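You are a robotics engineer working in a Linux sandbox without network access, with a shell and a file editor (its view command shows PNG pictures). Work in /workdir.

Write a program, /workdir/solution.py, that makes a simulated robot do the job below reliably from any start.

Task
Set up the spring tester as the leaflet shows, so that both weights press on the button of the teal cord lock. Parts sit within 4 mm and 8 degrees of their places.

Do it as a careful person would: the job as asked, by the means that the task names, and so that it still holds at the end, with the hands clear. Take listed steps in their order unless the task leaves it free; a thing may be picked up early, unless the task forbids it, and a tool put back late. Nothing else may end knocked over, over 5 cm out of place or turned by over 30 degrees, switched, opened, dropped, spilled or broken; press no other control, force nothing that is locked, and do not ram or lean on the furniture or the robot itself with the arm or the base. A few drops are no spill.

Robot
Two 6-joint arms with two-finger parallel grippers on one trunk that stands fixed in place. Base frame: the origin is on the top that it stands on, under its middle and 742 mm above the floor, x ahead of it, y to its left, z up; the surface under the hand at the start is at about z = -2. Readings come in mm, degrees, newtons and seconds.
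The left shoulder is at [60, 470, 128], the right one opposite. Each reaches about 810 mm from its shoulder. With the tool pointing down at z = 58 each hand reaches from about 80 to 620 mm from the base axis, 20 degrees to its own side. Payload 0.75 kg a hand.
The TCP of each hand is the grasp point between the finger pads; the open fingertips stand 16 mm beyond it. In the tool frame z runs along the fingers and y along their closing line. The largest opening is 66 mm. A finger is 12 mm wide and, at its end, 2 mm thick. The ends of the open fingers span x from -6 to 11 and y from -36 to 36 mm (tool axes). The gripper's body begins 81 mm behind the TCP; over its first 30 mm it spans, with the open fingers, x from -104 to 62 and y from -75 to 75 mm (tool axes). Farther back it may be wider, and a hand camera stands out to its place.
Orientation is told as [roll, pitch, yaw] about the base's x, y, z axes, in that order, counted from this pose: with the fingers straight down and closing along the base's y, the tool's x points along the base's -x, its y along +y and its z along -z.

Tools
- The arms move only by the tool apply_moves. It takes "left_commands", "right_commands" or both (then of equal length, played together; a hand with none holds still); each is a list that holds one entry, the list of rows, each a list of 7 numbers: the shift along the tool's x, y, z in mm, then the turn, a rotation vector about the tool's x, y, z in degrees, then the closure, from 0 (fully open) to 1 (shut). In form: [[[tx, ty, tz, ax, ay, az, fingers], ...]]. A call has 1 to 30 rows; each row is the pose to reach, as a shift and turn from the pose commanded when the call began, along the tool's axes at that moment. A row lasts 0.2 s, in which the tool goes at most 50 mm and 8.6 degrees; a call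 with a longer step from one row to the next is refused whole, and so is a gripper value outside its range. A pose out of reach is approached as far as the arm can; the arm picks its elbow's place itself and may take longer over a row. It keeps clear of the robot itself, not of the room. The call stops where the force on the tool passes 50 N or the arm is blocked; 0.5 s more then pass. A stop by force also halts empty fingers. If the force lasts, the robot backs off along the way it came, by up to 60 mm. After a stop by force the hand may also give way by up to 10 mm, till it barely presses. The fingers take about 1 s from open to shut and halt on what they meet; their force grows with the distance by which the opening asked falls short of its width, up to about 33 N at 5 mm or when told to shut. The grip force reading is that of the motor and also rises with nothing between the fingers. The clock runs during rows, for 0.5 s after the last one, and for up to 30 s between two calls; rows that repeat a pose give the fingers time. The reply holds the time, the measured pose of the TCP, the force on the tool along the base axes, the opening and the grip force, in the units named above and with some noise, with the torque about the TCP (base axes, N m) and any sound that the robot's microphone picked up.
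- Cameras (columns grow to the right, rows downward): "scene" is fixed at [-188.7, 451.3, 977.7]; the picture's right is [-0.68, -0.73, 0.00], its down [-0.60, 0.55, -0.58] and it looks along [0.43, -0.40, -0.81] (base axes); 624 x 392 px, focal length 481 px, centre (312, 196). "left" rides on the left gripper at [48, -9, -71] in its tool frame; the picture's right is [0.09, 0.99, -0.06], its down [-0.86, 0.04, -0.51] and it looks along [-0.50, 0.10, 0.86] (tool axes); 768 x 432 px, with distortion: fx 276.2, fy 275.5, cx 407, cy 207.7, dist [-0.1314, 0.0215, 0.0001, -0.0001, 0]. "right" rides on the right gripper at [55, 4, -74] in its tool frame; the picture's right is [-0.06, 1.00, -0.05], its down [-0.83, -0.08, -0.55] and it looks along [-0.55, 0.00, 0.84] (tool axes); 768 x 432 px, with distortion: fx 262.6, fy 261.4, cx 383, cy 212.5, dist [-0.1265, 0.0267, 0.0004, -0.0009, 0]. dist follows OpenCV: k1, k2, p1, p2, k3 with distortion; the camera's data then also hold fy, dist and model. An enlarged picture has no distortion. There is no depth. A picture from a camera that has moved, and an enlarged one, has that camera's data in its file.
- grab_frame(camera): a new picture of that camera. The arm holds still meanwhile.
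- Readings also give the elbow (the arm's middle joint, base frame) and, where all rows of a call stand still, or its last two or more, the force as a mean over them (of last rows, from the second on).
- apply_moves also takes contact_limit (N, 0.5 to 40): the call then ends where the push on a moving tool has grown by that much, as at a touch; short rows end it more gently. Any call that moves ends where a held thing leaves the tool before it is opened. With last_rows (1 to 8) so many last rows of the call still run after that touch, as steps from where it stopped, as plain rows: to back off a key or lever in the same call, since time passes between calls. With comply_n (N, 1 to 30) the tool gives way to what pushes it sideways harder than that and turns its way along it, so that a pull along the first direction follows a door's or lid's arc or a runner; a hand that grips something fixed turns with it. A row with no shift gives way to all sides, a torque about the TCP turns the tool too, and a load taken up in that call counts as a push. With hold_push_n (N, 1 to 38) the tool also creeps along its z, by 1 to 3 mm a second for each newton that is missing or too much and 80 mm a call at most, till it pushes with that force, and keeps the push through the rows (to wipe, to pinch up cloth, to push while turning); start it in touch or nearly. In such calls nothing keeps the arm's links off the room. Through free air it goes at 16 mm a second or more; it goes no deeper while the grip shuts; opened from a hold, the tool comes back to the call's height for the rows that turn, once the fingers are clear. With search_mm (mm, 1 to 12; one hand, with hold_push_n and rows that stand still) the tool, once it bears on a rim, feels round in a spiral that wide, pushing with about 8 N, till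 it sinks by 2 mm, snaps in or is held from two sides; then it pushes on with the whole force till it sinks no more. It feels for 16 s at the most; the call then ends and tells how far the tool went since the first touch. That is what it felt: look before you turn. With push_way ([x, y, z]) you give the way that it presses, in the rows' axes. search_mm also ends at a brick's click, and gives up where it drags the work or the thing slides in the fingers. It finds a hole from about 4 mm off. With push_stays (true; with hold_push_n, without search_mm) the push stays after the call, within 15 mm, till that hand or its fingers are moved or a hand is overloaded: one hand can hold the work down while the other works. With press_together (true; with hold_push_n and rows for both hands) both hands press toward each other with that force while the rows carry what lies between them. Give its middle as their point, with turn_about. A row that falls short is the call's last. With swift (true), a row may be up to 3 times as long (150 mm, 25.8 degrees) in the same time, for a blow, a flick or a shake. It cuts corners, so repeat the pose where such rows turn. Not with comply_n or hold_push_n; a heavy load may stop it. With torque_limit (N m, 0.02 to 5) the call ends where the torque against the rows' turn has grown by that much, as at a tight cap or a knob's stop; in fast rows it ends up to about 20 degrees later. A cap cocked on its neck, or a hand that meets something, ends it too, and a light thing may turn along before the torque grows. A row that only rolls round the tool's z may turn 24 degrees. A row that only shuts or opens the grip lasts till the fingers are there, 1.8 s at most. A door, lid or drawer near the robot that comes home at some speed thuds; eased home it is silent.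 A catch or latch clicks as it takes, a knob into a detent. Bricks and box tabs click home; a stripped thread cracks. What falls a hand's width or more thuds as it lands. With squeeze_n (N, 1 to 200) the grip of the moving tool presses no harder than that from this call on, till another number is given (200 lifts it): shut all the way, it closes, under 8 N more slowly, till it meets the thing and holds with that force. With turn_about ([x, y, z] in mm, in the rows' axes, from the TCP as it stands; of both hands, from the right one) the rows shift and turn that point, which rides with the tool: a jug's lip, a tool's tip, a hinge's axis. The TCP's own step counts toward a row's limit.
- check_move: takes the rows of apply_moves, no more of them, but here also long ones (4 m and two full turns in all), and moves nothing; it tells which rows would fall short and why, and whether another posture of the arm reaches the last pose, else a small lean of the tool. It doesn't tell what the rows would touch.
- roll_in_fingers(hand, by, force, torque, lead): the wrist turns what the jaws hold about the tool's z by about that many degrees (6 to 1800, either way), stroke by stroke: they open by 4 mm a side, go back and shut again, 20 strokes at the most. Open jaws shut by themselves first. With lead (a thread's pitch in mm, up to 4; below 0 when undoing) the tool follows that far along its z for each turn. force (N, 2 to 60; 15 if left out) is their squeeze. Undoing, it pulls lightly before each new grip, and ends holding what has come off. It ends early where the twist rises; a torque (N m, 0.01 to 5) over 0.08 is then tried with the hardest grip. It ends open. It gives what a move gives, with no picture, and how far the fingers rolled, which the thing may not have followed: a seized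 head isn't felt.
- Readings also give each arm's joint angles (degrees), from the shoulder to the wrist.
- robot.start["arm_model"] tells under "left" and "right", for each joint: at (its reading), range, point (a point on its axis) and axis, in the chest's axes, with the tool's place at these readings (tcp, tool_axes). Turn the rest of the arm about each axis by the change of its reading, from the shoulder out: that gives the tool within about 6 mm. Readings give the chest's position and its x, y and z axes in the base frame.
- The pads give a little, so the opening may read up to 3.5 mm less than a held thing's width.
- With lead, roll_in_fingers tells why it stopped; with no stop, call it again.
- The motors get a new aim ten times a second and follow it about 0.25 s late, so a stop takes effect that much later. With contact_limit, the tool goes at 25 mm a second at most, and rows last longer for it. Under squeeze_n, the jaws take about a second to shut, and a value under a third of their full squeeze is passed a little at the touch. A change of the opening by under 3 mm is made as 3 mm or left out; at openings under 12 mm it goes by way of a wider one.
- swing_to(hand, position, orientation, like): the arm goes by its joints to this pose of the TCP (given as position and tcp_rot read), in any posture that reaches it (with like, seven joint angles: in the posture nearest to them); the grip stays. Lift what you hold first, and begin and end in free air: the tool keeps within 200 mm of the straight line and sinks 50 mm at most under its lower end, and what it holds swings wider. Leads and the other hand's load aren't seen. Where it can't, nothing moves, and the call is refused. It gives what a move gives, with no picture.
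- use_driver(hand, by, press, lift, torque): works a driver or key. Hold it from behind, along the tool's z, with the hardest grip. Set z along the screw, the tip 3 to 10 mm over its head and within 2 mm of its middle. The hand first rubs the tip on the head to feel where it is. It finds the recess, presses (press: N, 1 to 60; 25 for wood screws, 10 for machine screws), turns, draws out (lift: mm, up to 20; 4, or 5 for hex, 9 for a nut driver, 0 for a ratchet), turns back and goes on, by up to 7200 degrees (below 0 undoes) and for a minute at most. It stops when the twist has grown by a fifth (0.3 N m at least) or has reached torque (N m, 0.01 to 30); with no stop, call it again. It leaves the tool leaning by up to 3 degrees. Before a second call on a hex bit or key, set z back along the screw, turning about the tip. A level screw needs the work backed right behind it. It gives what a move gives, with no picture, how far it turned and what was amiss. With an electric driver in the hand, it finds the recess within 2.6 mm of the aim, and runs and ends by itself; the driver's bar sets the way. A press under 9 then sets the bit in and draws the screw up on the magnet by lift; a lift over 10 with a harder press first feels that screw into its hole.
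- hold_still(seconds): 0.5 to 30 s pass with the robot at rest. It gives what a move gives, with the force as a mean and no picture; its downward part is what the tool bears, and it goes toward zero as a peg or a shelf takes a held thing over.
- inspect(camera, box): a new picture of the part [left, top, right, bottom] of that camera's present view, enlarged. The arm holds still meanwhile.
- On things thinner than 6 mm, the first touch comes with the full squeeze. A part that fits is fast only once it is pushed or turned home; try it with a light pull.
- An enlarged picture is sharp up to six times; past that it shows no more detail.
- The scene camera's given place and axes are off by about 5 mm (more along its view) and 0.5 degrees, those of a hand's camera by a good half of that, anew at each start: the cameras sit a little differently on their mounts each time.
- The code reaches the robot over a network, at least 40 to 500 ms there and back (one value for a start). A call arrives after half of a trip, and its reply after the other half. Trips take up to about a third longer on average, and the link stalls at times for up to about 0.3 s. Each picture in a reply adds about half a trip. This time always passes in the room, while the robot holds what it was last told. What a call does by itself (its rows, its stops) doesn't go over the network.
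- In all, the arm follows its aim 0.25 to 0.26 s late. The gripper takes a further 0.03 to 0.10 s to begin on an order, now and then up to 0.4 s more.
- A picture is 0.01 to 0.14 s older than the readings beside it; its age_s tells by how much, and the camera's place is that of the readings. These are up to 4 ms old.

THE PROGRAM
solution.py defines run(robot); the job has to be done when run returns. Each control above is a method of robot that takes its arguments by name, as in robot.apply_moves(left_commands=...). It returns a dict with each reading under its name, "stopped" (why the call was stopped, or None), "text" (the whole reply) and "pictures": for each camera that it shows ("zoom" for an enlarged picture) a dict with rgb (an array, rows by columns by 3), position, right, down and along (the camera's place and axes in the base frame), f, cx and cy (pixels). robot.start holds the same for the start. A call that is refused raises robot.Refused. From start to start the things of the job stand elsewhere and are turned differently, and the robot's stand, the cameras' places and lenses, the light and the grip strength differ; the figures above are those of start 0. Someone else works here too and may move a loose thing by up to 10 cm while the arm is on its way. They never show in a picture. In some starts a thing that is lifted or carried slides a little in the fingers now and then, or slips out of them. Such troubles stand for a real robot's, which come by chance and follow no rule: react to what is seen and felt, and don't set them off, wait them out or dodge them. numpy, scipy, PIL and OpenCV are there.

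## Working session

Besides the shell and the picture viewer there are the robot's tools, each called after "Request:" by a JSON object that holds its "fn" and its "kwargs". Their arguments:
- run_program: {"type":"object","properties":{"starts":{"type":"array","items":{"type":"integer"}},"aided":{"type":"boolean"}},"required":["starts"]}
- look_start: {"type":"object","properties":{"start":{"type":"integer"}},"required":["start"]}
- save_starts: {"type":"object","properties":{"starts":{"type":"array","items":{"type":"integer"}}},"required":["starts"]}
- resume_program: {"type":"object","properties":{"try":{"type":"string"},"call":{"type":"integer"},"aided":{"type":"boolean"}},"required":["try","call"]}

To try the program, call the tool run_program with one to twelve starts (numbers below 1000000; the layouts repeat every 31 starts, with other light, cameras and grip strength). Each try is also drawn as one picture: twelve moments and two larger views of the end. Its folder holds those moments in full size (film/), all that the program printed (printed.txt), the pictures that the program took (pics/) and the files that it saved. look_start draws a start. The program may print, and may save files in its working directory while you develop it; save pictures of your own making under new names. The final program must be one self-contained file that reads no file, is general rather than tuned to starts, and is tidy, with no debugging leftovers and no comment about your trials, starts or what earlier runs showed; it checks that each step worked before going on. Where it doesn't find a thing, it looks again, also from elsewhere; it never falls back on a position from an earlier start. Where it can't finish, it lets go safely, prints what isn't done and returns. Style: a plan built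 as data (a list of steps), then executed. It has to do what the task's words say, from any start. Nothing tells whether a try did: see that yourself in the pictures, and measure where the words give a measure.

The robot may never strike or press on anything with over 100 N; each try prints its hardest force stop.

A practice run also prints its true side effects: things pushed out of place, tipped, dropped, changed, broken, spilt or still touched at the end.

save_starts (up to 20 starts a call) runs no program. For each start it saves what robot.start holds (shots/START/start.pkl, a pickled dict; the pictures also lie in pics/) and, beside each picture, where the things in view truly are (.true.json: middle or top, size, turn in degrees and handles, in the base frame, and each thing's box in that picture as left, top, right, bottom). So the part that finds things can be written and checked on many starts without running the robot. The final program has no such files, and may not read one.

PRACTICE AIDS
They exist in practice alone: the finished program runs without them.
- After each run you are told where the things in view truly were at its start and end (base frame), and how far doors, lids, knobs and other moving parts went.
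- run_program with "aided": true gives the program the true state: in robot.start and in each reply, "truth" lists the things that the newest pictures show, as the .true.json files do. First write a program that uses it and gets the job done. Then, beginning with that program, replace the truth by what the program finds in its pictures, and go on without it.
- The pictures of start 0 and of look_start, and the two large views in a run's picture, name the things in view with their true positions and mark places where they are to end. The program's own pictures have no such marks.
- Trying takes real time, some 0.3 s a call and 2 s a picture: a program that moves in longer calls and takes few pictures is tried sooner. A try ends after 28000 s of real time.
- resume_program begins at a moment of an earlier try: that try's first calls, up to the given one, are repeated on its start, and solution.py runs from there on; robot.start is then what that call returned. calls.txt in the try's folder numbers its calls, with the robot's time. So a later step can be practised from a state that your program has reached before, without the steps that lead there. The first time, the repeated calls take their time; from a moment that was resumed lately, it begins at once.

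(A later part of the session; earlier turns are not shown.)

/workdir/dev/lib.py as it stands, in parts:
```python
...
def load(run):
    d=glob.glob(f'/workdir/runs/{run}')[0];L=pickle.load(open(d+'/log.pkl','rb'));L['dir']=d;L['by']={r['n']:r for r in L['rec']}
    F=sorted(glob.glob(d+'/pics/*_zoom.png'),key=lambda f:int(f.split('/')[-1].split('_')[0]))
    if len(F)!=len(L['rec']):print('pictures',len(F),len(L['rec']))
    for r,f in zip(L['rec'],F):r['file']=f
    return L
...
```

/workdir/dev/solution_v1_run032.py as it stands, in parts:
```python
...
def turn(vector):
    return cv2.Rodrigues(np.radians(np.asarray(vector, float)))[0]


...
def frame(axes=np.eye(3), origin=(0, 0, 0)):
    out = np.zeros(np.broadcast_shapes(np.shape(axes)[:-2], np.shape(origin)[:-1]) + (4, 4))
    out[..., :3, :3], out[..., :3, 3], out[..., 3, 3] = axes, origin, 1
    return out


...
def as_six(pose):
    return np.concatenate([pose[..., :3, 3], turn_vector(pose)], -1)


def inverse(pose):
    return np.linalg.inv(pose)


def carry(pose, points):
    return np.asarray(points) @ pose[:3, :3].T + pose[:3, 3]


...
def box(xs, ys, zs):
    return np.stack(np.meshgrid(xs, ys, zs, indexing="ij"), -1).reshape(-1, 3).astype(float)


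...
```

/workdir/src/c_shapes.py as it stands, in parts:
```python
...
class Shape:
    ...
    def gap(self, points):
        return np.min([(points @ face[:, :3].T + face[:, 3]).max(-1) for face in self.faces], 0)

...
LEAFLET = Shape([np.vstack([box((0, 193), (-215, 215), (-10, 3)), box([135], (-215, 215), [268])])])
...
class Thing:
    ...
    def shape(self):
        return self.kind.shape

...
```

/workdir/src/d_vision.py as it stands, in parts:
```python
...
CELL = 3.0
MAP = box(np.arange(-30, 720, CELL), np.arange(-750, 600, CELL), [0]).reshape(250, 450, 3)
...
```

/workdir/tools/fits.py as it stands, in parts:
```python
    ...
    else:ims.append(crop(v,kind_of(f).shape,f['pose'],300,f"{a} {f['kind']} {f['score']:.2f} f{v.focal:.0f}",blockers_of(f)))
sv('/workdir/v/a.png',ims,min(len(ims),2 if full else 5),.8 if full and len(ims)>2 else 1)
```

```bash
cd /workdir; cat > dev/tleaf2.py <<'E'
exec(open('/workdir/dev/lib.py').read())
from multiprocessing import Pool
TRUE,M=pickle.load(open('/workdir/dev/leafmaps.pkl','rb'))
def merits_of(seen,bare_,yaws):
    bare, covered = bare_.astype(np.float32), (seen & ~bare_).astype(np.float32)
    around = box(*[np.arange(-95, 96) * CELL] * 2, [0]).reshape(191, 191, 3)
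    merits=[]
    for yaw in yaws:
        depth, side, _ = np.moveaxis(around @ turn(yaw * Z), 2, 0)
        front, foot, under = (((abs(side) < 210) & (depth > a) & (depth < b)).astype(np.float32)
                              for a, b in ((-15, 0), (0, 15), (6, 180)))
        merits.append(np.minimum(cv2.filter2D(bare, -1, front), cv2.filter2D(covered, -1, foot))
                      - cv2.filter2D(bare, -1, foot + 0.3 * under) - 0.5 * cv2.filter2D(covered, -1, front))
    return np.array(merits)
def old(m,yaws,table):
    m=m*(abs(MAP[...,0]-430)<150)*(abs(yaws)<=40)[:,None,None];L=[]
    while len(L)<2 and m.max()>60:
        b,r,c=np.unravel_index(m.argmax(),m.shape);L.append(frame(turn(yaws[b]*Z),MAP[r,c]+table*Z))
        m*=abs(MAP[...,1]-MAP[r,c,1])>390
    return L
def new(m,yaws,table):
    m=m*(abs(MAP[...,0]-420)<160);L=[]
    while len(L)<4 and m.max()>60:
        b,r,c=np.unravel_index(m.argmax(),m.shape);L.append(frame(turn(yaws[b]*Z),MAP[r,c]+table*Z))
        m*=(abs(MAP[...,1]-MAP[r,c,1])>390)|(abs(yaws-yaws[b])>60)[:,None,None]
    return L
def miss(L,k):
    out=[]
    for s,P in sorted(TRUE[k].items()):
        pts=carry(P,[[135,215,268]] if s else [[135,215,268],[135,-215,268]])
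        out.append(round(float(np.min([LEAFLET.gap(carry(inverse(l),pts)) for l in L] or [[999]],0).max())))
    return out
def one(m):
    run,table,out=m;k=int(run.split('start')[1])%31
    n=MAP.shape[0]*MAP.shape[1]
    seen,bare=(np.unpackbits(a)[:n].reshape(MAP.shape[:2]).astype(bool) for a in out[-1][2:])
    yaws=np.arange(-54,55,2.0);mm=merits_of(seen,bare,yaws)
    a,b=old(mm,yaws,table),new(mm,yaws,table)
    f=lambda L:[as_six(P)[[0,1,5]].round().astype(int).tolist() for P in L]
    return k,run,miss(a,k),miss(b,k),(f(a),f(b)) if f(a)!=f(b) else ''
with Pool(2) as p:
    for r in sorted(p.map(one,M)):print(*r)
E
time python dev/tleaf2.py
```

```text
0 052_start2046 [7, 8] [7, 8] 
1 052_start2047 [7, 54] [7, 54] 
2 042_start1056 [11, 46] [11, 46] 
2 042_start1118 [603, 78] [603, 78] 
2 052_start2048 [14, 2] [14, 2] 
3 030_start127 [643, 82] [643, 82] 
3 052_start2049 [7, 7] [7, 7] 
4 042_start1027 [11, 5] [11, 5] 
4 052_start2050 [11, 6] [11, 6] 
4 057_start1089 [9, 7] [9, 7] 
5 052_start2051 [1, 34] [1, 34] 
6 052_start2052 [663, 19] [663, 19] 
7 052_start2053 [10, 74] [10, 74] 
8 052_start2054 [12, 5] [12, 5] 
9 052_start2055 [3] [3] 
9 057_start3016 [4] [4] 
10 031_start134 [14, 129] [14, 130] ([[495, 150, -2], [297, -507, -40]], [[495, 150, -2], [297, -501, -42]])
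10 057_start3017 [15, 136] [15, 136] 
11 049_start1096 [2, 216] [2, 216] 
12 042_start1066 [6, 12] [6, 12] 
14 030_start107 [16, 26] [16, 26] 
14 031_start138 [13, 6] [13, 6] 
14 044_start169 [10, 204] [10, 204] 
14 047_start2029 [7, 14] [7, 14] 
14 048_start2029 [5, 11] [5, 11] 
14 049_start2029 [5, 4] [5, 4] 
14 052_start2091 [5, 4] [5, 4] 
14 055_start2122 [6, 9] [6, 9] 
14 057_start2122 [5, 17] [5, 17] 
16 057_start1008 [10, 9] [10, 9] 
17 057_start1009 [12, 148] [12, 26] ([[471, -156, -8]], [[471, -156, -8], [261, -750, 0]])
18 049_start1041 [6, 6] [6, 6] 
19 057_start1011 [2, 7] [2, 7] 
20 042_start1074 [9, 9] [9, 9] 
21 042_start1013 [8, 7] [8, 7] 
21 042_start1044 [6, 22] [6, 22] 
21 044_start83 [7, 12] [7, 12] ([[477, 108, -10], [360, -468, -28]], [[477, 108, -10], [360, -468, -28], [573, -180, 52]])
21 049_start1013 [11, 5] [11, 5] 
23 051_start2038 [10, 6] [10, 6] 
23 052_start2069 [8, 26] [8, 26] 
24 057_start1109 [8, 5] [8, 5] 
25 042_start1017 [16, 4] [16, 4] 
25 042_start1048 [16, 10] [16, 10] ([[474, -597, 30], [453, 135, -4]], [[474, -597, 30], [453, 135, -4], [567, -750, -32]])
25 042_start25 [12, 10] [12, 10] ([[456, 135, -6], [474, -597, 30]], [[456, 135, -6], [474, -597, 30], [576, -750, -34]])
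25 049_start1048 [19, 10] [19, 10] ([[474, -597, 30], [453, 138, -4]], [[474, -597, 30], [453, 138, -4], [567, -750, -32]])
25 057_start3001 [16, 3] [16, 3] ([[474, -597, 32], [453, 135, -4]], [[474, -597, 32], [453, 135, -4], [570, -747, -32]])
26 035_start26 [4, 15] [4, 15] 
27 057_start1050 [11, 3] [11, 3] 
28 042_start1082 [7, 11] [7, 11] 
28 048_start1020 [11, 3] [11, 3] 
28 048_start1082 [8, 10] [8, 10] 
28 057_start1113 [7, 3] [7, 3] 
29 042_start1021 [3, 11] [3, 11] 
29 049_start1021 [7, 17] [7, 17] 
30 057_start1053 [5, 3] [5, 3] 
real	0m36.521s
user	1m4.918s
sys	0m4.339s
```

```bash
cd /workdir; cat > dev/tleaf3.py <<'E'
exec(open('/workdir/dev/tleaf2.py').read().split('with Pool')[0])
ims=[]
for run,table,out in M:
    if run in sys.argv[1:]:
        k=int(run.split('start')[1])%31;n=MAP.shape[0]*MAP.shape[1]
        seen,bare=(np.unpackbits(a)[:n].reshape(MAP.shape[:2]).astype(bool) for a in out[-1][2:])
        im=np.zeros((*seen.shape,3),np.uint8);im[seen]=(120,120,160);im[bare]=(200,160,90)
        yaws=np.arange(-54,55,2.0);mm=merits_of(seen,bare,yaws)
        for Ls,col in ((TRUE[k].values(),(0,255,0)),(new(mm,yaws,table),(255,0,0))):
            for P in Ls:
                c=carry(P,[[0,-215,0],[0,215,0],[193,215,0],[193,-215,0]]);c=((c[:,:2]-MAP[0,0,:2])/CELL)[:,::-1]
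                cv2.polylines(im,[c.round().astype(np.int32)],True,col,1)
        im=np.ascontiguousarray(im[::-1,::-1]);cv2.putText(im,run,(3,14),0,.45,(255,255,0),1);ims.append(im)
        print(run,[(o[0][0],o[1].round().astype(int).tolist()) for o in out])
sv('/workdir/v/a.png',ims,2,1.6)
E
python dev/tleaf3.py 057_start3017 031_start134 042_start1118 052_start2052 049_start1096 044_start169; grep -n "^MAP\|^CELL\|^FENCE" src/*.py
```

```text
042_start1118 [('r', [170, -49, 278]), ('r', [395, -148, 280]), ('r', [247, -149, 279]), ('r', [105, -51, 279]), ('l', [327, 351, 285]), ('l', [392, 199, 267]), ('l', [324, 151, 287]), ('r', [395, -303, 266])]
044_start169 [('l', [166, 51, 274]), ('l', [390, 150, 274]), ('l', [240, 49, 274]), ('l', [91, 57, 273]), ('l', [383, 3, 254]), ('l', [325, 339, 272]), ('l', [194, -58, 254]), ('l', [250, 139, 272]), ('l', [228, -56, 254]), ('l', [250, 360, 273]), ('l', [326, 59, 274]), ('l', [326, -44, 255]), ('l', [122, -59, 252]), ('l', [176, 206, 261]), ('l', [153, -58, 255]), ('l', [400, 294, 259]), ('l', [383, 2, 255]), ('l', [315, 150, 273]), ('l', [90, 149, 275]), ('l', [228, -57, 251]), ('l', [195, -58, 252]), ('l', [466, 249, 275]), ('l', [153, -56, 250]), ('l', [336, 250, 274])]
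049_start1096 [('r', [396, -144, 285]), ('r', [248, -45, 285]), ('r', [103, -58, 284]), ('r', [178, -58, 283]), ('r', [374, -44, 267]), ('r', [323, -144, 285]), ('l', [318, 248, 269]), ('l', [315, 148, 269]), ('l', [415, 264, 269]), ('l', [233, 206, 270]), ('r', [251, -257, 283]), ('r', [394, -404, 269]), ('r', [182, -350, 284]), ('l', [392, 410, 267])]
052_start2052 [('l', [98, 53, 285]), ('l', [173, 55, 288]), ('l', [299, 52, 269]), ('l', [248, 152, 286]), ('l', [373, 153, 268]), ('l', [324, 254, 288]), ('r', [406, -256, 281]), ('r', [329, -156, 280]), ('r', [386, -351, 264]), ('r', [255, -344, 279]), ('r', [328, -342, 278]), ('r', [258, -252, 279]), ('l', [387, 301, 270]), ('l', [251, 253, 287]), ('l', [326, 354, 286]), ('l', [190, 199, 268]), ('l', [388, -5, 270])]
057_start3017 [('l', [180, 48, 284]), ('l', [328, 148, 284]), ('l', [381, 247, 267]), ('l', [252, -46, 265]), ('r', [324, -345, 276]), ('r', [469, -252, 276]), ('r', [320, -153, 275]), ('r', [170, -54, 275]), ('r', [383, -147, 258]), ('r', [107, -48, 280]), ('l', [249, 245, 285]), ('l', [319, 202, 270]), ('l', [169, -4, 269]), ('l', [379, 248, 269]), ('r', [471, -253, 275]), ('r', [244, -253, 278])]
031_start134 [('l', [325, 143, 287]), ('l', [173, 42, 287]), ('l', [375, 44, 269]), ('l', [102, 56, 287]), ('r', [330, -350, 291]), ('r', [278, -239, 274]), ('l', [333, 349, 287]), ('l', [248, 142, 287])]
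src/c_shapes.py:112:FENCE = Shape([np.vstack([box((-200, 600), [-680], (-200, 900)), box((-200, 180), [565], (-200, 900)),
src/d_vision.py:4:CELL = 3.0
src/d_vision.py:5:MAP = box(np.arange(-30, 720, CELL), np.arange(-750, 600, CELL), [0]).reshape(250, 450, 3)
```

View /workdir/v/a.png

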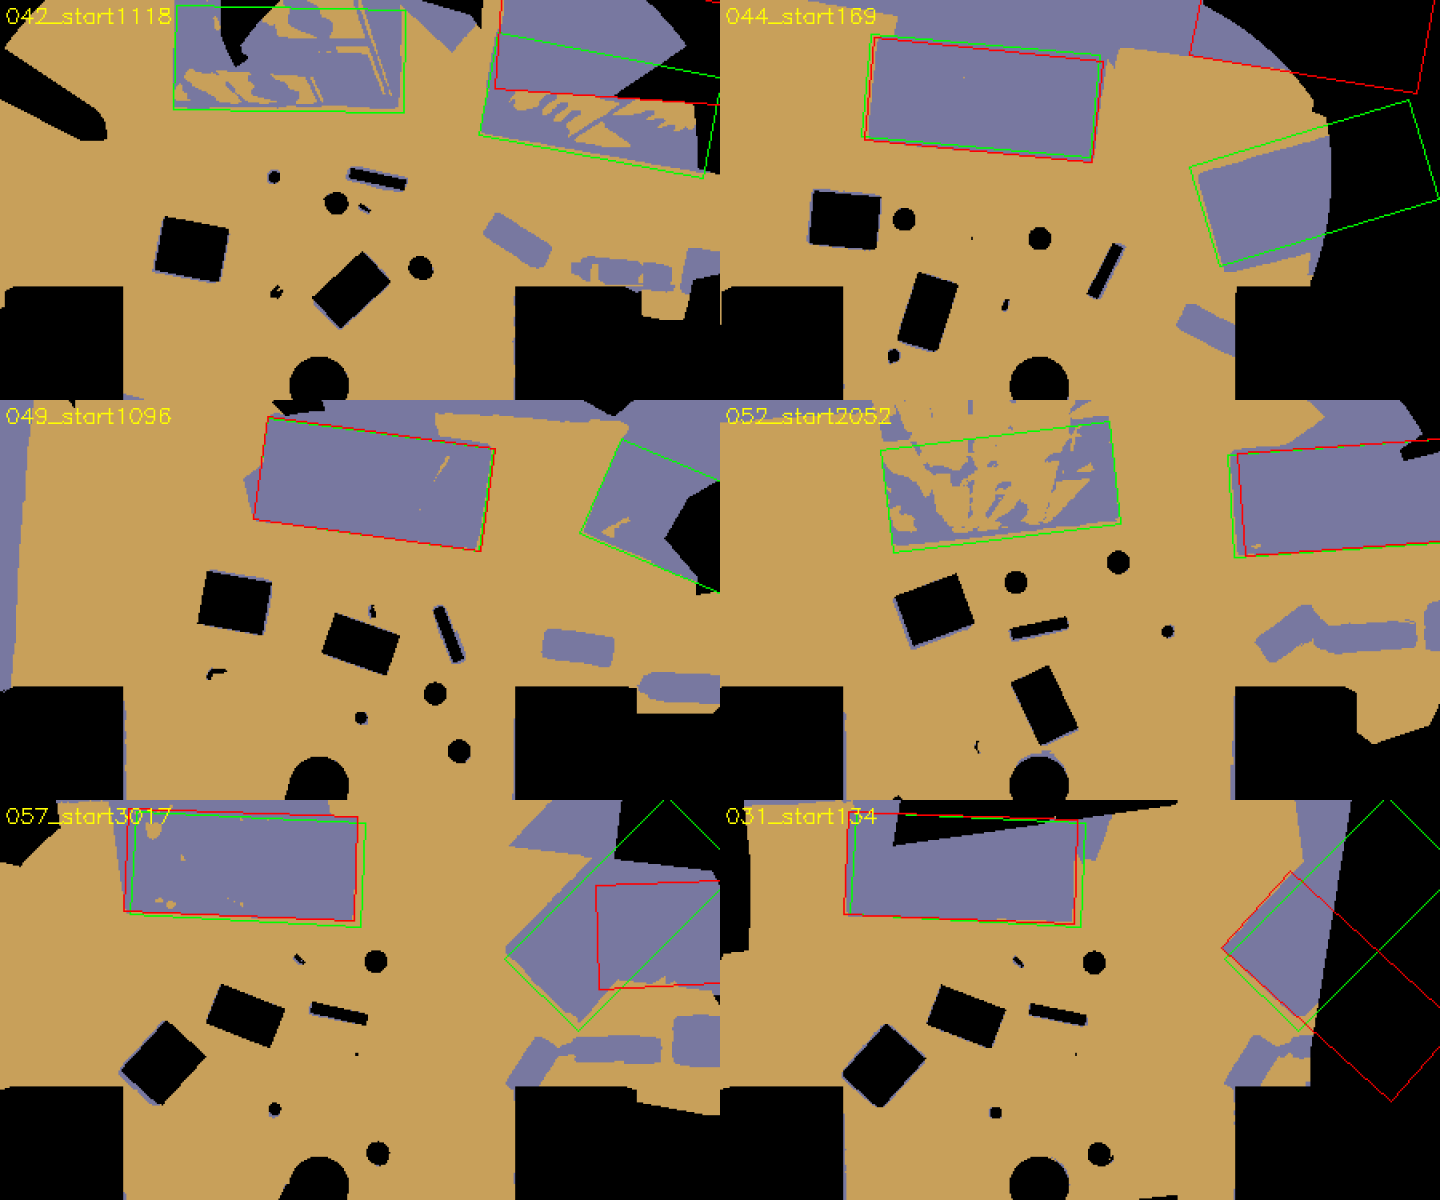

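```bash
cd /workdir; grep -n "STEP\|LEAFLETS" runs/057_start3017/debug.txt | cut -c1-200; head -30 runs/057_start3017/debug.txt | cut -c1-220; cat dev/debug_tail.py; cat src/d_vision.py | sed -n 1,95p
```

```text
1:STEP raise both hands call 0 t 0.0 cpu 0
6:STEP measure the arms against the base call 4 t 9.5 cpu 1
60:STEP find the parts call 114 t 243.1 cpu 36
110:  LEAFLETS [array([501., 150.,  -4.,   0.,   0.,  -2.]), array([ 372., -741.,   -4.,    0.,    0.,    2.])]
111:STEP nest into the base's pocket call 198 t 442.3 cpu 108
135:STEP cord lock into the nest, button up call 240 t 517.5 cpu 113
179:STEP first post into the base call 315 t 704.5 cpu 168
211:STEP second post into the base call 358 t 771.6 cpu 179
240:STEP bridge onto the posts call 401 t 843.2 cpu 187
264:STEP push rod through the bridge call 435 t 890.8 cpu 189
291:STEP first weight onto the rod call 479 t 954.7 cpu 194
322:STEP second weight onto the rod call 525 t 1030.5 cpu 201
368:STEP check the tester from the side call 597 t 1157.1 cpu 210
372:STEP take both hands away call 602 t 1162.9 cpu 211
STEP raise both hands call 0 t 0.0 cpu 0
   sync 1 left [-0.2  0.2  0. ] 0.8
  go 2 left [320. 423. 330.] [-10. -93.  74.  -0. 109. -10.] off [ 0.8 -0.3  0.8]
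   sync 3 right [-0.3 -0.5  0. ] 4.2
  go 4 right [ 320. -423.  330.] [ 10. -94.  75.   0. 109.  10.] off [0.9 0.3 0. ]
STEP measure the arms against the base call 4 t 9.5 cpu 1
  go 5 right [ 199. -132.  274.] [ 68. -84.  77.  -2.  88.   8.] off [ 1.4 -1.9 -3. ]
   examine 8 base 0.38 at [318.6 101.9 -15. ] z[-0.07 -0.02  1.  ]
  go 9 right [199. -32. 274.] [ 73. -64.  51.  -2.  94.  13.] off [-0.6 -1.9  1.9]
   examine 12 base 0.47 at [325.8 106.8  -7.9] z[-0.07 -0.02  1.  ]
  go 13 right [ 257. -101.  274.] [ 57. -66.  54.  10. 102. -90.] off [-0.9  0.1  1.3]
   examine 16 base 0.43 at [304.3  92.9  -4.6] z[-0.04  0.05  1.  ]
  go 17 right [  49. -132.  274.] [ 96. -88.  81.  -6.  89.  35.] off [-1.4  0.3  1.6]
   examine 20 base 0.73 at [340.5 126.6  -0.1] z[-0.06  0.04  1.  ]
  go 21 right [370. -38. 189.] [ 56. -49.  44.  -4.  86.  26.] off [ 0.1 -0.3 -1.1]
   examine 24 base 0.33 at [318.3  93.9   2.1] z[-0.14  0.1   0.98]
   examine 25 base 0.36 at [545.8  -1.   -9.3] z[-0.04  0.    1.  ]
  go 26 right [265.  28. 139.] [ 63. -59.  74.  18.  49. -36.] off [ 0.1  0.  -2.5]
   examine 29 base 0.26 at [304.2 109.4  -3.7] z[-0.08 -0.01  1.  ]
  go 30 right [325.  -7. 146.] [  64.  -45.   45.   -9.   85. -116.] off [ 0.4 -0.1  2.5]
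   examine 33 base 0.34 at [316.4 105.3  20. ] z[0.02 0.04 1.  ]
  go 35 right [289.  17. 139.] [ 72. -56.  70. -24.  56.  52.] off [-0.7 -0.1 -2.1]
   examine 38 base 0.33 at [320.  93.  -5.] z[-0.03  0.07  1.  ]
  go 39 right [242.  57. 139.] [ 81. -40.  42. -30.  84.  83.] off [-1.4  0.2  2.9]
   examine 42 base 0.71 at [335.1 115.9   3.5] z[-0.05  0.07  1.  ]
  go 44 right [222.  38. 147.] [ 69. -46.  48.   5.  85. -52.] off [-0.3 -0.7  0.3]
   examine 48 base 0.74 at [304.5 141.2   1.8] z[ 0.03 -0.    1.  ]
  go 50 right [216.  57. 142.] [ 71. -42.  41.   5.  88. 129.] off [ 0.5  0.8 -0.5]
   examine 54 base 0.75 at [311.9 141.5   1.3] z[-0.01 -0.01  1.  ]
  go 56 right [293.  22. 137.] [ 55. -50.  59.  26.  73. -74.] off [-0.3  0.3 -0.5]


# ======== dev only
import pickle,time,traceback
np.set_printoptions(suppress=True,precision=2,linewidth=200)
DBG=open('debug.txt','w');REC=[];JOB=[]
def dbg(*a):
    print(*a,file=DBG,flush=True)
def _wrap(cls,name,after=None,before=None):
    f=getattr(cls,name)
    def g(self,*a,**k):
        if before:before(self,*a,**k)
        r=f(self,*a,**k)
        if after:after(self,r,*a,**k)
        return r
    setattr(cls,name,g)
def _sh(s): return s.__dict__.setdefault('_t',(s.pieces,s.lines,s.rings,s.sleeves))
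TN={'base':'tester base','rack':'tester rack','bridge':'guide bridge','weight':'ring weight','push rod':'push rod','nest':'brass nest','post':'tester post','cord lock':'cord lock'}
class _Robot:
    def __init__(s,r): s.r=r;s.n=0;s.truth=None
    def __getattr__(s,k):
        f=getattr(s.r,k)
        if k in('start','Refused'):return f
        def g(**a):
            s.n+=1;r=f(**a);s.last=r
            if k=='inspect':s.truth=r.get('truth')
            if r['stopped'] or 'ound' in r['text']:dbg('   !!',s.n,r['stopped'],[l for l in r['text'].split('\n') if 'ound' in l])
            return r
        return g
def _look(job,view,*a,**k):
    p=dict(job.robot.last['pictures']['zoom']);p.pop('rgb')
    view.rec=dict(n=job.robot.n,pic=p,camera=view.camera,tool=job.arm.tool(),opening=job.arm.opening,side=job.arm.side,q=job.arm.q,fits=[],truth=job.robot.truth,table=job.world.table,wide=not a,greens=list(view.greens));REC.append(view.rec)
def _locate(view,s,shape,pose,pivot,doubt,blockers=()):
    view.rec['fits'].append(dict(kind=shape.name,start=pose,pivot=pivot,doubt=doubt,pose=s.pose,score=s.score,support=s.support,shape=_sh(shape.shape),blockers=[(_sh(b),p) for b,p in blockers]))
def terr(kind,pose):
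    m=carry(pose,{'cord lock':8*Z,'base':9*Z}.get(kind.name,kind.shape.middle))
    c=[m-x['centre'] for x in JOB[0].robot.truth or () if x['name']==TN[kind.name]]
    return 'at '+str(m.round(1))+' z'+str(pose[:3,2])+(' err '+str(min(c,key=norm).round(1)) if c else '')
def _sight(job,r,thing,doubt,*a,**k):
    f=max(REC[-1]['fits'],key=lambda f:f['score']);P=f['pivot']
    dbg('   sight',job.robot.n,thing.kind.name,r,round(f['score'],2),as_six(inverse(P)@f['pose']@inverse(f['start'])@P),terr(thing.kind,f['pose']))
_wrap(Job,'look',_look);_wrap(View,'locate',_locate);_wrap(Job,'sight',_sight)
_wrap(Job,'examine',lambda j,s,kind,*a:dbg('   examine',j.robot.n,kind.name,round(s.score,2),terr(kind,s.pose)))
_wrap(Job,'measure_grip',lambda j,r,*a,**k:dbg('   grip',j.robot.n,len(REC[-1]['fits']),round(max(REC[-1]['fits'],key=lambda f:f['support'])['score'],2),as_six(shift(-PINCH)@j.grip@inverse(j._g)@shift(PINCH)),j.arm.opening,terr(j.held.kind,j.held.pose)),lambda j,*a,**k:setattr(j,'_g',j.grip))
_wrap(Job,'go',lambda j,r,T:dbg('  go',j.robot.n,j.arm.side,T[:3,3].round(),j.arm.q.round(),'off',(j.arm.tool()-T)[:3,3].round(1)))
_wrap(Arm,'settle',lambda a,r,T,*x,**k:dbg('   settle',a.robot.n-a._n,(a.tool()-T)[:3,3],turn_vector(a.tool()@inverse(T))),lambda a,*x,**k:setattr(a,'_n',a.robot.n))
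_wrap(Arm,'line',lambda a,r,T,*x,**k:dbg('   line',a.robot.n,(a.tool()-T)[:3,3],a.reply[a.side+'_ft_force']))
_wrap(Job,'wiggle',lambda j,r,T,*a:dbg('   wiggle',j.robot.n,(j.arm.tool()-T)[:3,3],j.arm.reply[j.arm.side+'_ft_force']))
_wrap(World,'plan',lambda w,m,t,*a:dbg('  plan',t.kind.name,m.arm.side,round(m.cost,1),'lean',np.degrees(np.arcsin(-m.tool[2,0])).round(),m.arm.solve(m.tool).round(),None if m.goal is None else (m.goal[:3,3],m.goal[:3,2]),round(time.process_time()-w._t,1),'s'),lambda w,*a:setattr(w,'_t',time.process_time()))
_wrap(Job,'seek',None,lambda j,t:dbg('  SEEK',t.kind.name))
_wrap(Job,'__init__',lambda j,*a:JOB.append(j))
MOT=[]
_wrap(Arm,'send',lambda a,r,aims,*x,**k:MOT.append(dict(n=a.robot.n,side=a.side,q0=a._q0,q1=a.q,aims=a.angles(aims),load=a.load,f=a.reply[a.side+'_ft_force'],path=a._path,ways=a._ways)),lambda a,*x,**k:setattr(a,'_q0',a.q))
_wrap(Arm,'aims',None,lambda a,path,ways=0.,*x:(setattr(a,'_path',path),setattr(a,'_ways',ways)))
FAULT=0;DROPPED={}
_follow=Arm.follow;_glide=Arm.glide;FAULTY=()
def _faulty_glide(arm,way):
    job=JOB[0]
    if FAULT and job.held is not None and job.held not in DROPPED and (not FAULTY or job.held.kind.name in FAULTY):
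        rng=np.random.default_rng(int(abs(job.robot.start['left_position'][0])*10)+len(DROPPED)+100*FAULT);DROPPED[job.held]=1
        def follow(path,**k):
            n=rng.integers(2,len(path));p=np.vstack([path,path[-1],path[-1]])[:n+3];c=np.where(np.arange(len(p))<n-1,1,1-(job.width+7)/66)
            dbg('  FAULT',job.held.kind.name,n,len(path),arm.tool(path[n])[:3,3].round())
            try:arm.send(arm.aims(p),c)
            finally:arm.opening=0;arm.closure=c[-1]
            raise Trouble('injected drop')
        arm.follow=follow
        try:_glide(arm,way)
        finally:del arm.follow
    _glide(arm,way)
Arm.glide=_faulty_glide
_ti=Trouble.__init__
def _tinit(s,*a): dbg('  TROUBLE',JOB[0].robot.n,*a);_ti(s,*a)
Trouble.__init__=_tinit
_attempt=attempt
def attempt(job,step,*a):
    dbg('STEP',step.name,'call',job.robot.n,'t',job.arm.reply['time_s'],'cpu',round(time.process_time()))
    if STOP and step.name.startswith(STOP):raise SystemExit
    r=_attempt(job,step,*a)
    if step.action.__name__=='calibrate':
        for a in job.arms:dbg('  CAL',a.side,a.offsets,as_six(inverse(a.told_mount)@a.mount))
        dbg('  CAL base',as_six(job.world.base.pose))
    if step.action.__name__=='survey':
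        dbg('  LEAFLETS',[as_six(p).round() for p in job.world.leaflets])
        w=job.world;SURVEY.update(things=[(t.kind.name,t.pose,t.score) for t in w.things],seen=w.seen.copy(),bare=w.bare.copy(),room=w.room.astype('f2'),leaflets=w.leaflets,table=w.table)
    return r
SURVEY={}
_run=run
def run(robot):
    try:_run(_Robot(robot))
    except SystemExit:pass
    finally:
        j=JOB[0];dbg('END call',j.robot.n,'t',j.arm.reply['time_s'],'cpu',round(time.process_time()))
        pickle.dump(dict(rec=REC,survey=SURVEY,mot=MOT,cal=[(a.offsets,a.mount) for a in j.arms],start=dict(robot.start)),open('log.pkl','wb'))
_wrap(Arm,'synchronise',lambda a,r:dbg('   sync',a.robot.n,a.side,(a.tool()-a._s)[:3,3],a.reply['time_s']-a._ts),lambda a:(setattr(a,'_s',a.tool()),setattr(a,'_ts',a.reply['time_s'])))
_wrap(Job,'lookout',lambda j,r,T:dbg('  LOOKOUT',j.held.kind.name,(r-T)[:3,3]) if abs(r-T).max()>0 else None)
# ---------------------------------------------------------------- seeing

Sighting = namedtuple("Sighting", "pose score support share certainty")
CELL = 3.0
MAP = box(np.arange(-30, 720, CELL), np.arange(-750, 600, CELL), [0]).reshape(250, 450, 3)


def blurred(layer, mm):
    return cv2.GaussianBlur(layer.astype(np.float32), (0, 0), mm / CELL)


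class View:
    """An undistorted picture, its camera's pose, the fingers' shape and pose, and samples of the table's colour."""

    def __init__(self, picture, camera, fingers, greens):
        self.camera, self.fingers, self.greens = camera, fingers, greens
        self.focal, self.centre = picture["f"], np.array([picture["cx"], picture["cy"]]) - 0.5
        self.image = cv2.GaussianBlur(np.array(picture["rgb"], np.float32), (0, 0), 0.8)
        self.size = np.array(self.image.shape[1::-1])

    @cached_property
    def tones(self):
        """Colour and, counting less because of shadows, brightness, as logarithms."""
        logs = np.log(self.image + 15)
        return 1.4 * logs - 1.15 * logs.mean(2, keepdims=True)

    @cached_property
    def grain(self):
        """For each pixel, how surely an edge runs there and its direction, as a doubled angle."""
        smooth = cv2.GaussianBlur(self.tones, (0, 0), 1.0)
        slope = (cv2.Sobel(smooth, -1, 1, 0) + 1j * cv2.Sobel(smooth, -1, 0, 1)) / 4
        power = (abs(slope) ** 2).sum(2)
        nearby = 0.5 * power + 0.5 * cv2.dilate(power, np.ones((5, 5)))
        return (slope ** 2).sum(2) / (nearby + 4 * np.median(power) + 2e-4)

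    @cached_property
    def colours(self):
        """Each pixel's redness, blueness and lightness."""
        logs = np.log(self.image + 6)
        return np.dstack([logs[..., 0] - logs[..., 1], logs[..., 2] - logs[..., 1], logs[..., 1]])

    @cached_property
    def tints(self):
        """The colours against the table's. Where green alone is burnt out, red tells how much of it is missing."""
        tints = self.colours - np.median(self.greens or [(-0.15, -0.15, 5.2)], 0)
        burnt = (self.image[..., 1:2] > 250) & (self.image[..., :1] < 249)
        return tints + burnt * np.maximum(tints[..., :1], 0) * (-1, -1, 1)

    def sample_green(self):
        """Takes the commonest colour in front of the robot for the table's."""
        places = box(range(40, 400, 4), range(-350, 350, 4), [0])
        colours = self.at(self.colours, self.project(places[self.shows(places, [(TRUNK, np.eye(4))])]))
        colours = colours[(colours[:, 2] > 4.2) & (colours[:, 2] < 5.54)]
        for tolerance in (0.12, 0.06):
            if len(colours) > 1000:
                colours = colours[norm((colours - np.median(colours, 0))[:, :2], axis=1) < tolerance]
        if len(colours) > 1000:
            self.greens.append((*np.median(colours[:, :2], 0), np.percentile(colours[:, 2], 70)))

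    def from_above(self, z):
        """The tints on the map's cells at a height, and which cells the picture covers steeply enough."""
        pixels, rays = self.project(MAP + z * Z), MAP + z * Z - self.camera[:3, 3]
        covered = ((pixels > 0) & (pixels < self.size - 1)).all(2) & (unit(rays)[..., 2] < -0.55)
        return np.moveaxis(self.at(self.tints, pixels), 2, 0), covered

    def patches(self, kind, z):
        """The middle and the heading of each patch on the table that has a kind's colour and size."""
        tints, covered = self.from_above(z)
        mask = kind.colour(*tints) & covered
        merit = blurred(mask, kind.size) - blurred(mask, 1.6 * kind.size)
        peaks = (merit > 0.13) & (merit == cv2.dilate(merit, np.ones((int(kind.size) | 1,) * 2)))
        peaks &= blurred(is_table(*tints[:2]) & covered, kind.size + 20) > 0.06
        peaks[peaks] = self.shows(MAP[peaks] + z * Z, [(TRUNK, np.eye(4))])
        for peak in MAP[peaks][np.argsort(-merit[peaks])]:
            cells = MAP[mask][norm(MAP[mask] - peak, axis=1) < 1.3 * kind.shape.radius]
            middle, (length, width), yaw = cv2.minAreaRect(cells[:, :2].astype(np.float32))
            yield np.append(middle, 0) if kind.shape.lines else peak, yaw + 90 * (width > length)

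    def project(self, points):
        local = carry(inverse(self.camera), points)
        return local[..., :2] / np.maximum(local[..., 2:], 1e-3) * self.focal + self.centre

    def shows(self, points, blockers=()):
        pixels = self.project(points)
        shown = ((pixels > 3) & (pixels < self.size - 4)).all(1)
        for shape, pose in [self.fingers, *blockers]:
            back = inverse(pose)
            shown[shown] = ~shape.hides(carry(back, points[shown]), carry(back, self.camera[:3, 3]))
        return shown

    def at(self, layer, pixels):
        columns, rows = np.moveaxis(np.clip(pixels + 0.5, 0, self.size - 1).astype(int), -1, 0)
        return layer[rows, columns]

    def outline(self, shape, pose, blockers):
```

```bash
cd /workdir; cat src/b_arm.py; sed -n 100,125p src/c_shapes.py
```

```text
# ---------------------------------------------------------------- arms

WIDEST = 66.0
FLANGE = np.array([[0.0, 0, 1], [0, 1, 0], [-1, 0, 0]])
STIFFNESS = np.array([0.9, 2.4, 2.6, 1.5, 1.5, 0.25])  # N m per degree that a joint lags
SAG = 0.14  # degrees of lag per N m of the arm's own weight
FRICTION = np.array([0.25, 0.15, 0.15, 0.1, 0.13, 0.3])  # degrees of lag without load
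LOAD_FRICTION = 0.07  # and per N m of load
LOWEST, HIGHEST = np.array([[-130, -125, 14, -150, 14, -168], [130, -11, 150, 150, 122, 168]])


class Arm:
    """One arm. `q` holds the motors' angles; `offsets` turns them into the links' true angles."""

    def __init__(self, robot, side):
        self.robot, self.side = robot, side
        model = robot.start["arm_model"][side]
        points = np.array(model["point"] + [model["tcp"]]) + robot.start["chest position"]
        self.shoulder = points[1]
        self.lengths = norm(np.diff(points[[1, 3, 5, 7]], axis=0), axis=1)
        self.home = frame(TOOL_DOWN, (320, 0.9 * self.shoulder[1], 330))
        self.offsets = np.zeros(6)
        self.factors = np.tile([0.0, 1.1, 1.0, 0.85], (6, 1))  # for each joint, of the terms of its lag
        self.doubts = np.tile(np.diag([0.1, 0.3, 0.2, 0.3]) ** 2, (6, 1, 1))
        self.take(robot.start)
        self.lens = robot.start["pictures"][side]
        self.told_mount = inverse(self.chain(self.q)[0]) @ camera_pose(self.lens)
        self.mount = self.told_mount
        self.command = None
        self.resting = False
        self.closure = 0.0
        self.load = 0.0
        self.greens = []  # the table's colour in the pictures of this hand's camera

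    def chain(self, q):
        """The tool's pose, and a point and the axis of each joint."""
        q = np.asarray(q, float)
        axes, place, points, directions = np.eye(3), self.shoulder + 0 * q[..., :3], [], []
        for joint, (axis, length) in enumerate(zip((2, 1, 1, 0, 1, 0), (0, *self.lengths[:2], 0, 0, self.lengths[2]))):
            axes = axes @ turns_about(axis, q[..., joint])
            points.append(place)
            directions.append(axes[..., axis])
            place = place + length * axes[..., 0]
        return frame(axes @ FLANGE, place), np.stack(points, -2), np.stack(directions, -2)

    def angles(self, pose):
        """Link angles for tool poses; the elbow's is 0 where a pose is out of reach."""
        upper, fore, hand = self.lengths
        wrist = pose[..., :3, 3] - hand * pose[..., :3, 2] - self.shoulder
        waist = heading(wrist)
        bend = np.arccos(np.clip(((wrist ** 2).sum(-1) - upper ** 2 - fore ** 2) / (2 * upper * fore), -1, 1))
        lift = -np.degrees(np.arctan2(wrist[..., 2], norm(wrist[..., :2], axis=-1))
                           + np.arctan2(fore * np.sin(bend), upper + fore * np.cos(bend)))
        bend = np.degrees(bend)
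        rest = np.swapaxes(turns_about(2, waist) @ turns_about(1, lift + bend), -1, -2) @ pose[..., :3, :3] @ FLANGE.T
        wrists = np.degrees([np.arctan2(rest[..., 1, 0], -rest[..., 2, 0]), np.arccos(np.clip(rest[..., 0, 0], -1, 1)),
                             np.arctan2(rest[..., 0, 1], rest[..., 0, 2])])
        return np.stack([waist, lift, bend, *wrists], -1)

    def tool(self, q=None):
        return self.chain((self.q if q is None else q) + self.offsets)[0]

    def solve(self, pose):
        return self.angles(pose) - self.offsets

    def travel(self, poses):
        """How far the joints, all together, have to turn to reach each pose."""
        return abs(self.solve(poses) - self.q).sum(-1)

    def body(self, q, hand):
        """Centres and radii of balls that fill the arm, and of the `hand` balls that ride with the tool."""
        pose, points, axes = self.chain(q + self.offsets)
        upper, fore = points[:, 2:3] - self.shoulder, points[:, 3:4] - points[:, 2:3]
        spine = 0.96 * upper - 0.19 * np.cross(axes[:, 1:2], upper)  # the upper arm is cranked
        centres = [self.shoulder + spine * np.c_[[0.5, 0.75, 1]], points[:, 2:3] + fore * np.c_[np.linspace(0, 1, 6)],
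                   hand[:, :3] @ np.swapaxes(pose[:, :3, :3], 1, 2) + pose[:, None, :3, 3]]
        return np.concatenate(centres, 1), np.concatenate([[30] * 3, [38] * 6, hand[:, 3]])

    def raised(self, q, height, inward=0.0):
        """A posture like q, with the tool at least that high and drawn toward the shoulder."""
        pose = self.tool(q)
        pose[2, 3] = max(pose[2, 3], height)
        wrist = pose[:3, 3] - self.lengths[2] * pose[:3, 2] - self.shoulder
        excess = norm(wrist[:2]) - np.sqrt(max(595 ** 2 - wrist[2] ** 2, 1))
        pose[:2, 3] -= unit(wrist[:2]) * max(inward, excess)
        return np.clip(self.solve(pose), LOWEST, HIGHEST)

    def window(self, points=None):
        """The box in the camera's picture that holds the points, or the whole picture."""
        size = np.array(np.shape(self.lens["rgb"])[1::-1])
        if points is None:
            return [0, 0, *size.tolist()]
        local = carry(inverse(self.tool() @ self.mount), points)
        flat = np.clip(local[:, :2] / np.maximum(local[:, 2:], 1), -2, 2)
        square, (k1, k2) = (flat ** 2).sum(1, keepdims=True), self.lens.get("dist", (0, 0))[:2]
        bent = flat * (1 + k1 * square + k2 * square ** 2)
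        pixels = np.clip(bent * self.lens["f"] + (self.lens["cx"], self.lens["cy"]), 0, size)
        extent = size * max(*np.ptp(pixels, axis=0) / size, 1 / 6)
        corner = np.clip((pixels.min(0) + pixels.max(0) - extent) / 2, 0, size - extent)
        return np.concatenate([corner, corner + extent]).astype(int).tolist()

    def torques(self, q, force, point=(0, 0, 0)):
        """Joint torques (N m) of a force on a point given in the tool's frame."""
        pose, points, axes = self.chain(q)
        lever = (pose @ np.append(point, 1))[..., None, :3] - points
        return (axes * np.cross(lever, force)).sum(-1) / 1000

    def own_weight(self, q):
        _, points, axes = self.chain(q)
        total = self.torques(q, -9.8 * Z, (-9, 0, -120))
        for joint, weight in ((1, 7.8), (2, 7.4)):
            lever = points[..., joint:joint + 2, :].mean(-2, keepdims=True) - points
            total = total + (axes * np.cross(lever, -weight * Z)).sum(-1) / 1000 * (np.arange(6) <= joint)
        return total

    def take(self, reply):
        axes = Rotation.from_euler("xyz", reply[self.side + "_tcp_rot"], degrees=True).as_matrix() @ TOOL_DOWN
        self.q = self.angles(frame(axes, reply[self.side + "_position"]))
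        self.opening, self.readings = reply[self.side + "_gripper_width"], reply[self.side + "_joint angles"]
        self.reply = reply

    def lags(self, q, ways):
        """The terms by which each joint trails its aim: a constant, friction, its own weight and the load."""
        weight, burden = self.own_weight(q), self.torques(q, -self.load * Z)
        rub = FRICTION + LOAD_FRICTION * abs(weight + burden)
        return np.stack([np.ones_like(rub), rub * ways, -SAG * weight, -burden / STIFFNESS], -1)

    def learn(self, target, ways):
        """Refines the lags' factors, with a Kalman filter, from where a move through free air has ended."""
        terms = self.lags(target, ways) * abs(ways)[:, None]
        self.doubts[:, 0, 0] += 0.025 ** 2
        spread = (self.doubts @ terms[..., None])[..., 0]
        gain = spread / ((spread * terms).sum(1, keepdims=True) + 0.15 ** 2)
        self.factors += gain * np.clip(target - self.q, -0.3, 0.3)[:, None]
        self.doubts -= gain[..., None] * spread[:, None]

    def aims(self, path, ways=0.0, press=0.0):
        """Poses to command so that soft, rubbing joints come to `path`, going their `ways`."""
        push = np.reshape(press, (-1, 1)) * self.torques(path, -Z) / STIFFNESS
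        return self.chain(path + (self.lags(path, ways) * self.factors).sum(-1) + push)[0]

    def synchronise(self):
        """Rows count from the commanded pose, so give the arm a known one where it stands."""
        aim = self.aims(self.q[None])[0]
        orientation = Rotation.from_matrix(aim[:3, :3] @ TOOL_DOWN).as_euler("xyz", degrees=True)
        try:
            self.take(self.robot.swing_to(hand=self.side, position=aim[:3, 3].tolist(),
                                          orientation=orientation.tolist(), like=self.readings))
            self.command = aim
        except self.robot.Refused:
            if self.command is None:
                self.command = self.chain(self.q)[0]

    def send(self, aims, closures=None):
        if self.command is None or norm((self.command - self.chain(self.q)[0])[:3, 3]) > 30:
            self.synchronise()
        self.resting = False
        closures = np.full(len(aims), self.closure) if closures is None else closures
        for first in range(0, len(aims), 30):
            part = slice(first, first + 30)
            rows = np.column_stack([as_six(inverse(self.command) @ aims[part]), closures[part]])
            self.take(self.robot.apply_moves(**{self.side + "_commands": [rows.tolist()]}))
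            self.command, self.closure = aims[part][-1], closures[part][-1]
            if self.reply["stopped"]:
                self.command = None
                raise Trouble(f"the {self.side} arm stopped: {self.reply['stopped']}")

    def come_to_rest(self):
        for _ in range(6):
            if not self.resting:
                before = self.tool()
                self.take(self.robot.hold_still(seconds=0.5))
                self.resting = norm((self.tool() - before)[:3, 3]) < 0.7

    def follow(self, path, press=0.0, free=False):
        """Runs through joint angles, a row for each, and then takes the strain off the joints."""
        steps = np.diff(np.vstack([self.q, path]), axis=0)
        moving = np.cumsum(abs(steps[::-1]), 0)[::-1] > 0.04
        ways = np.sign(steps) * (moving | (abs(steps).sum(0) > 0.3))
        press = np.broadcast_to(press, len(path))
        self.send(self.aims(np.vstack([path, path[-1], path[-1]]), np.vstack([ways, ways[-1], 0 * ways[-1]]),
                            np.append(press, [press[-1], 0])))
        if free:
            self.learn(path[-1], ways[-1])

    def glide(self, way):
        """Runs along closely spaced postures, starting and ending gently."""
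        poses = self.tool(way)
        steps = as_six(inverse(poses[:-1]) @ poses[1:])
        effort = np.cumsum([0, *np.max([norm(steps[:, :3], axis=1) / 24, norm(steps[:, 3:], axis=1) / 4.5,
                                        abs(np.diff(way, axis=0)).max(1) / 6], 0)])
        marks = effort[-1] * (1 - np.cos(np.linspace(0, np.pi, int(effort[-1]) + 3)[1:])) / 2
        self.follow(np.column_stack([np.interp(marks, effort, joint) for joint in way.T]), free=True)
        if norm((self.tool() - poses[-1])[:3, 3]) > 4.5:  # the robot may have changed the aim to keep clear of itself
            self.synchronise()

    def line(self, goal, step, free=False):
        start = self.tool()
        gap = as_six(inverse(start) @ goal)
        count = int(np.ceil(max(norm(gap[:3]) / step, norm(gap[3:]) / 5, 1)))
        self.follow(self.solve(between(start, goal, count)), free=free)

    def settle(self, goal, within=0.6, points=((0, 0, 14),), tries=6):
        """Steps toward a pose until some points of the tool are that close, height counting less."""
        target = self.solve(goal)
        for _ in range(tries):
            if norm((carry(self.tool(), points) - carry(goal, points)) * (1, 1, 0.5), axis=1).max() < within:
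                break
            self.follow(target[None], free=True)

    def bend_elbow(self):
        """A stretched elbow may fold the wrong way, but not while the wrist is at its stop."""
        if self.q[2] < 10:
            tipped = np.array([*self.q[:4], 126, self.q[5]])
            bent = tipped + (0, -18, 30, 0, 0, 0)
            self.follow(np.vstack([np.linspace(self.q, tipped, 8), np.linspace(tipped, bent, 12)]))

    def fingers(self, opening, rows=1):
        """Opens or shuts the fingers over so many rows and waits for them."""
        closures = np.linspace(1 - min(self.opening / WIDEST, 1), 1 - opening / WIDEST, rows + 1)[1:]
        closures = np.clip(np.append(closures, [closures[-1]] * 2), 0, 1)
        self.send(np.repeat(self.aims(self.q[None]), len(closures), 0), closures)


def camera_pose(picture):
    axes = np.column_stack([picture["right"], picture["down"], picture["along"]])
    return frame(Rotation.from_matrix(axes).as_matrix(), picture["position"])


        balls.append((3 - 0.04 * depth + across * (4.2 + 0.14 * depth),
                      side * (opening / 2 + 0.11 * depth + radius), 16 - depth, radius))
    return np.array(balls)


HAND = Shape([box((-120, 65), (-80, 80), (-240, 20))])
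TRUNK = Shape([drum((56, -10), (56, 65), (40, 125)) - 5 * X,
               np.vstack([drum((32, 100)) - 5 * X, box((-250, -70), (-60, 60), [750])]),
               *[box((-155, 182), (y - 102, y + 102), (-10, 22)) for y in (-470, 470)],
               *[np.vstack([box((-140, 135), (y - 75, y + 75), (0, 80)), box((20, 100), (y - 60, y + 60), [160])])
                 for y in (-470, 470)]])
LEAFLET = Shape([np.vstack([box((0, 193), (-215, 215), (-10, 3)), box([135], (-215, 215), [268])])])
FENCE = Shape([np.vstack([box((-200, 600), [-680], (-200, 900)), box((-200, 180), [565], (-200, 900)),
                          box([600], [485], (-200, 900))])])  # the arms keep inside it, off the walls


# ---------------------------------------------------------------- the things of the job

UPRIGHT = 0 * Z
ANY_SPIN = frame(turns_about(2, np.arange(0, 360, 15.0)))
END_FOR_END = frame(turn(180 * Y), 59 * Z)


@dataclass(eq=False)
class Kind:
    name: str
```

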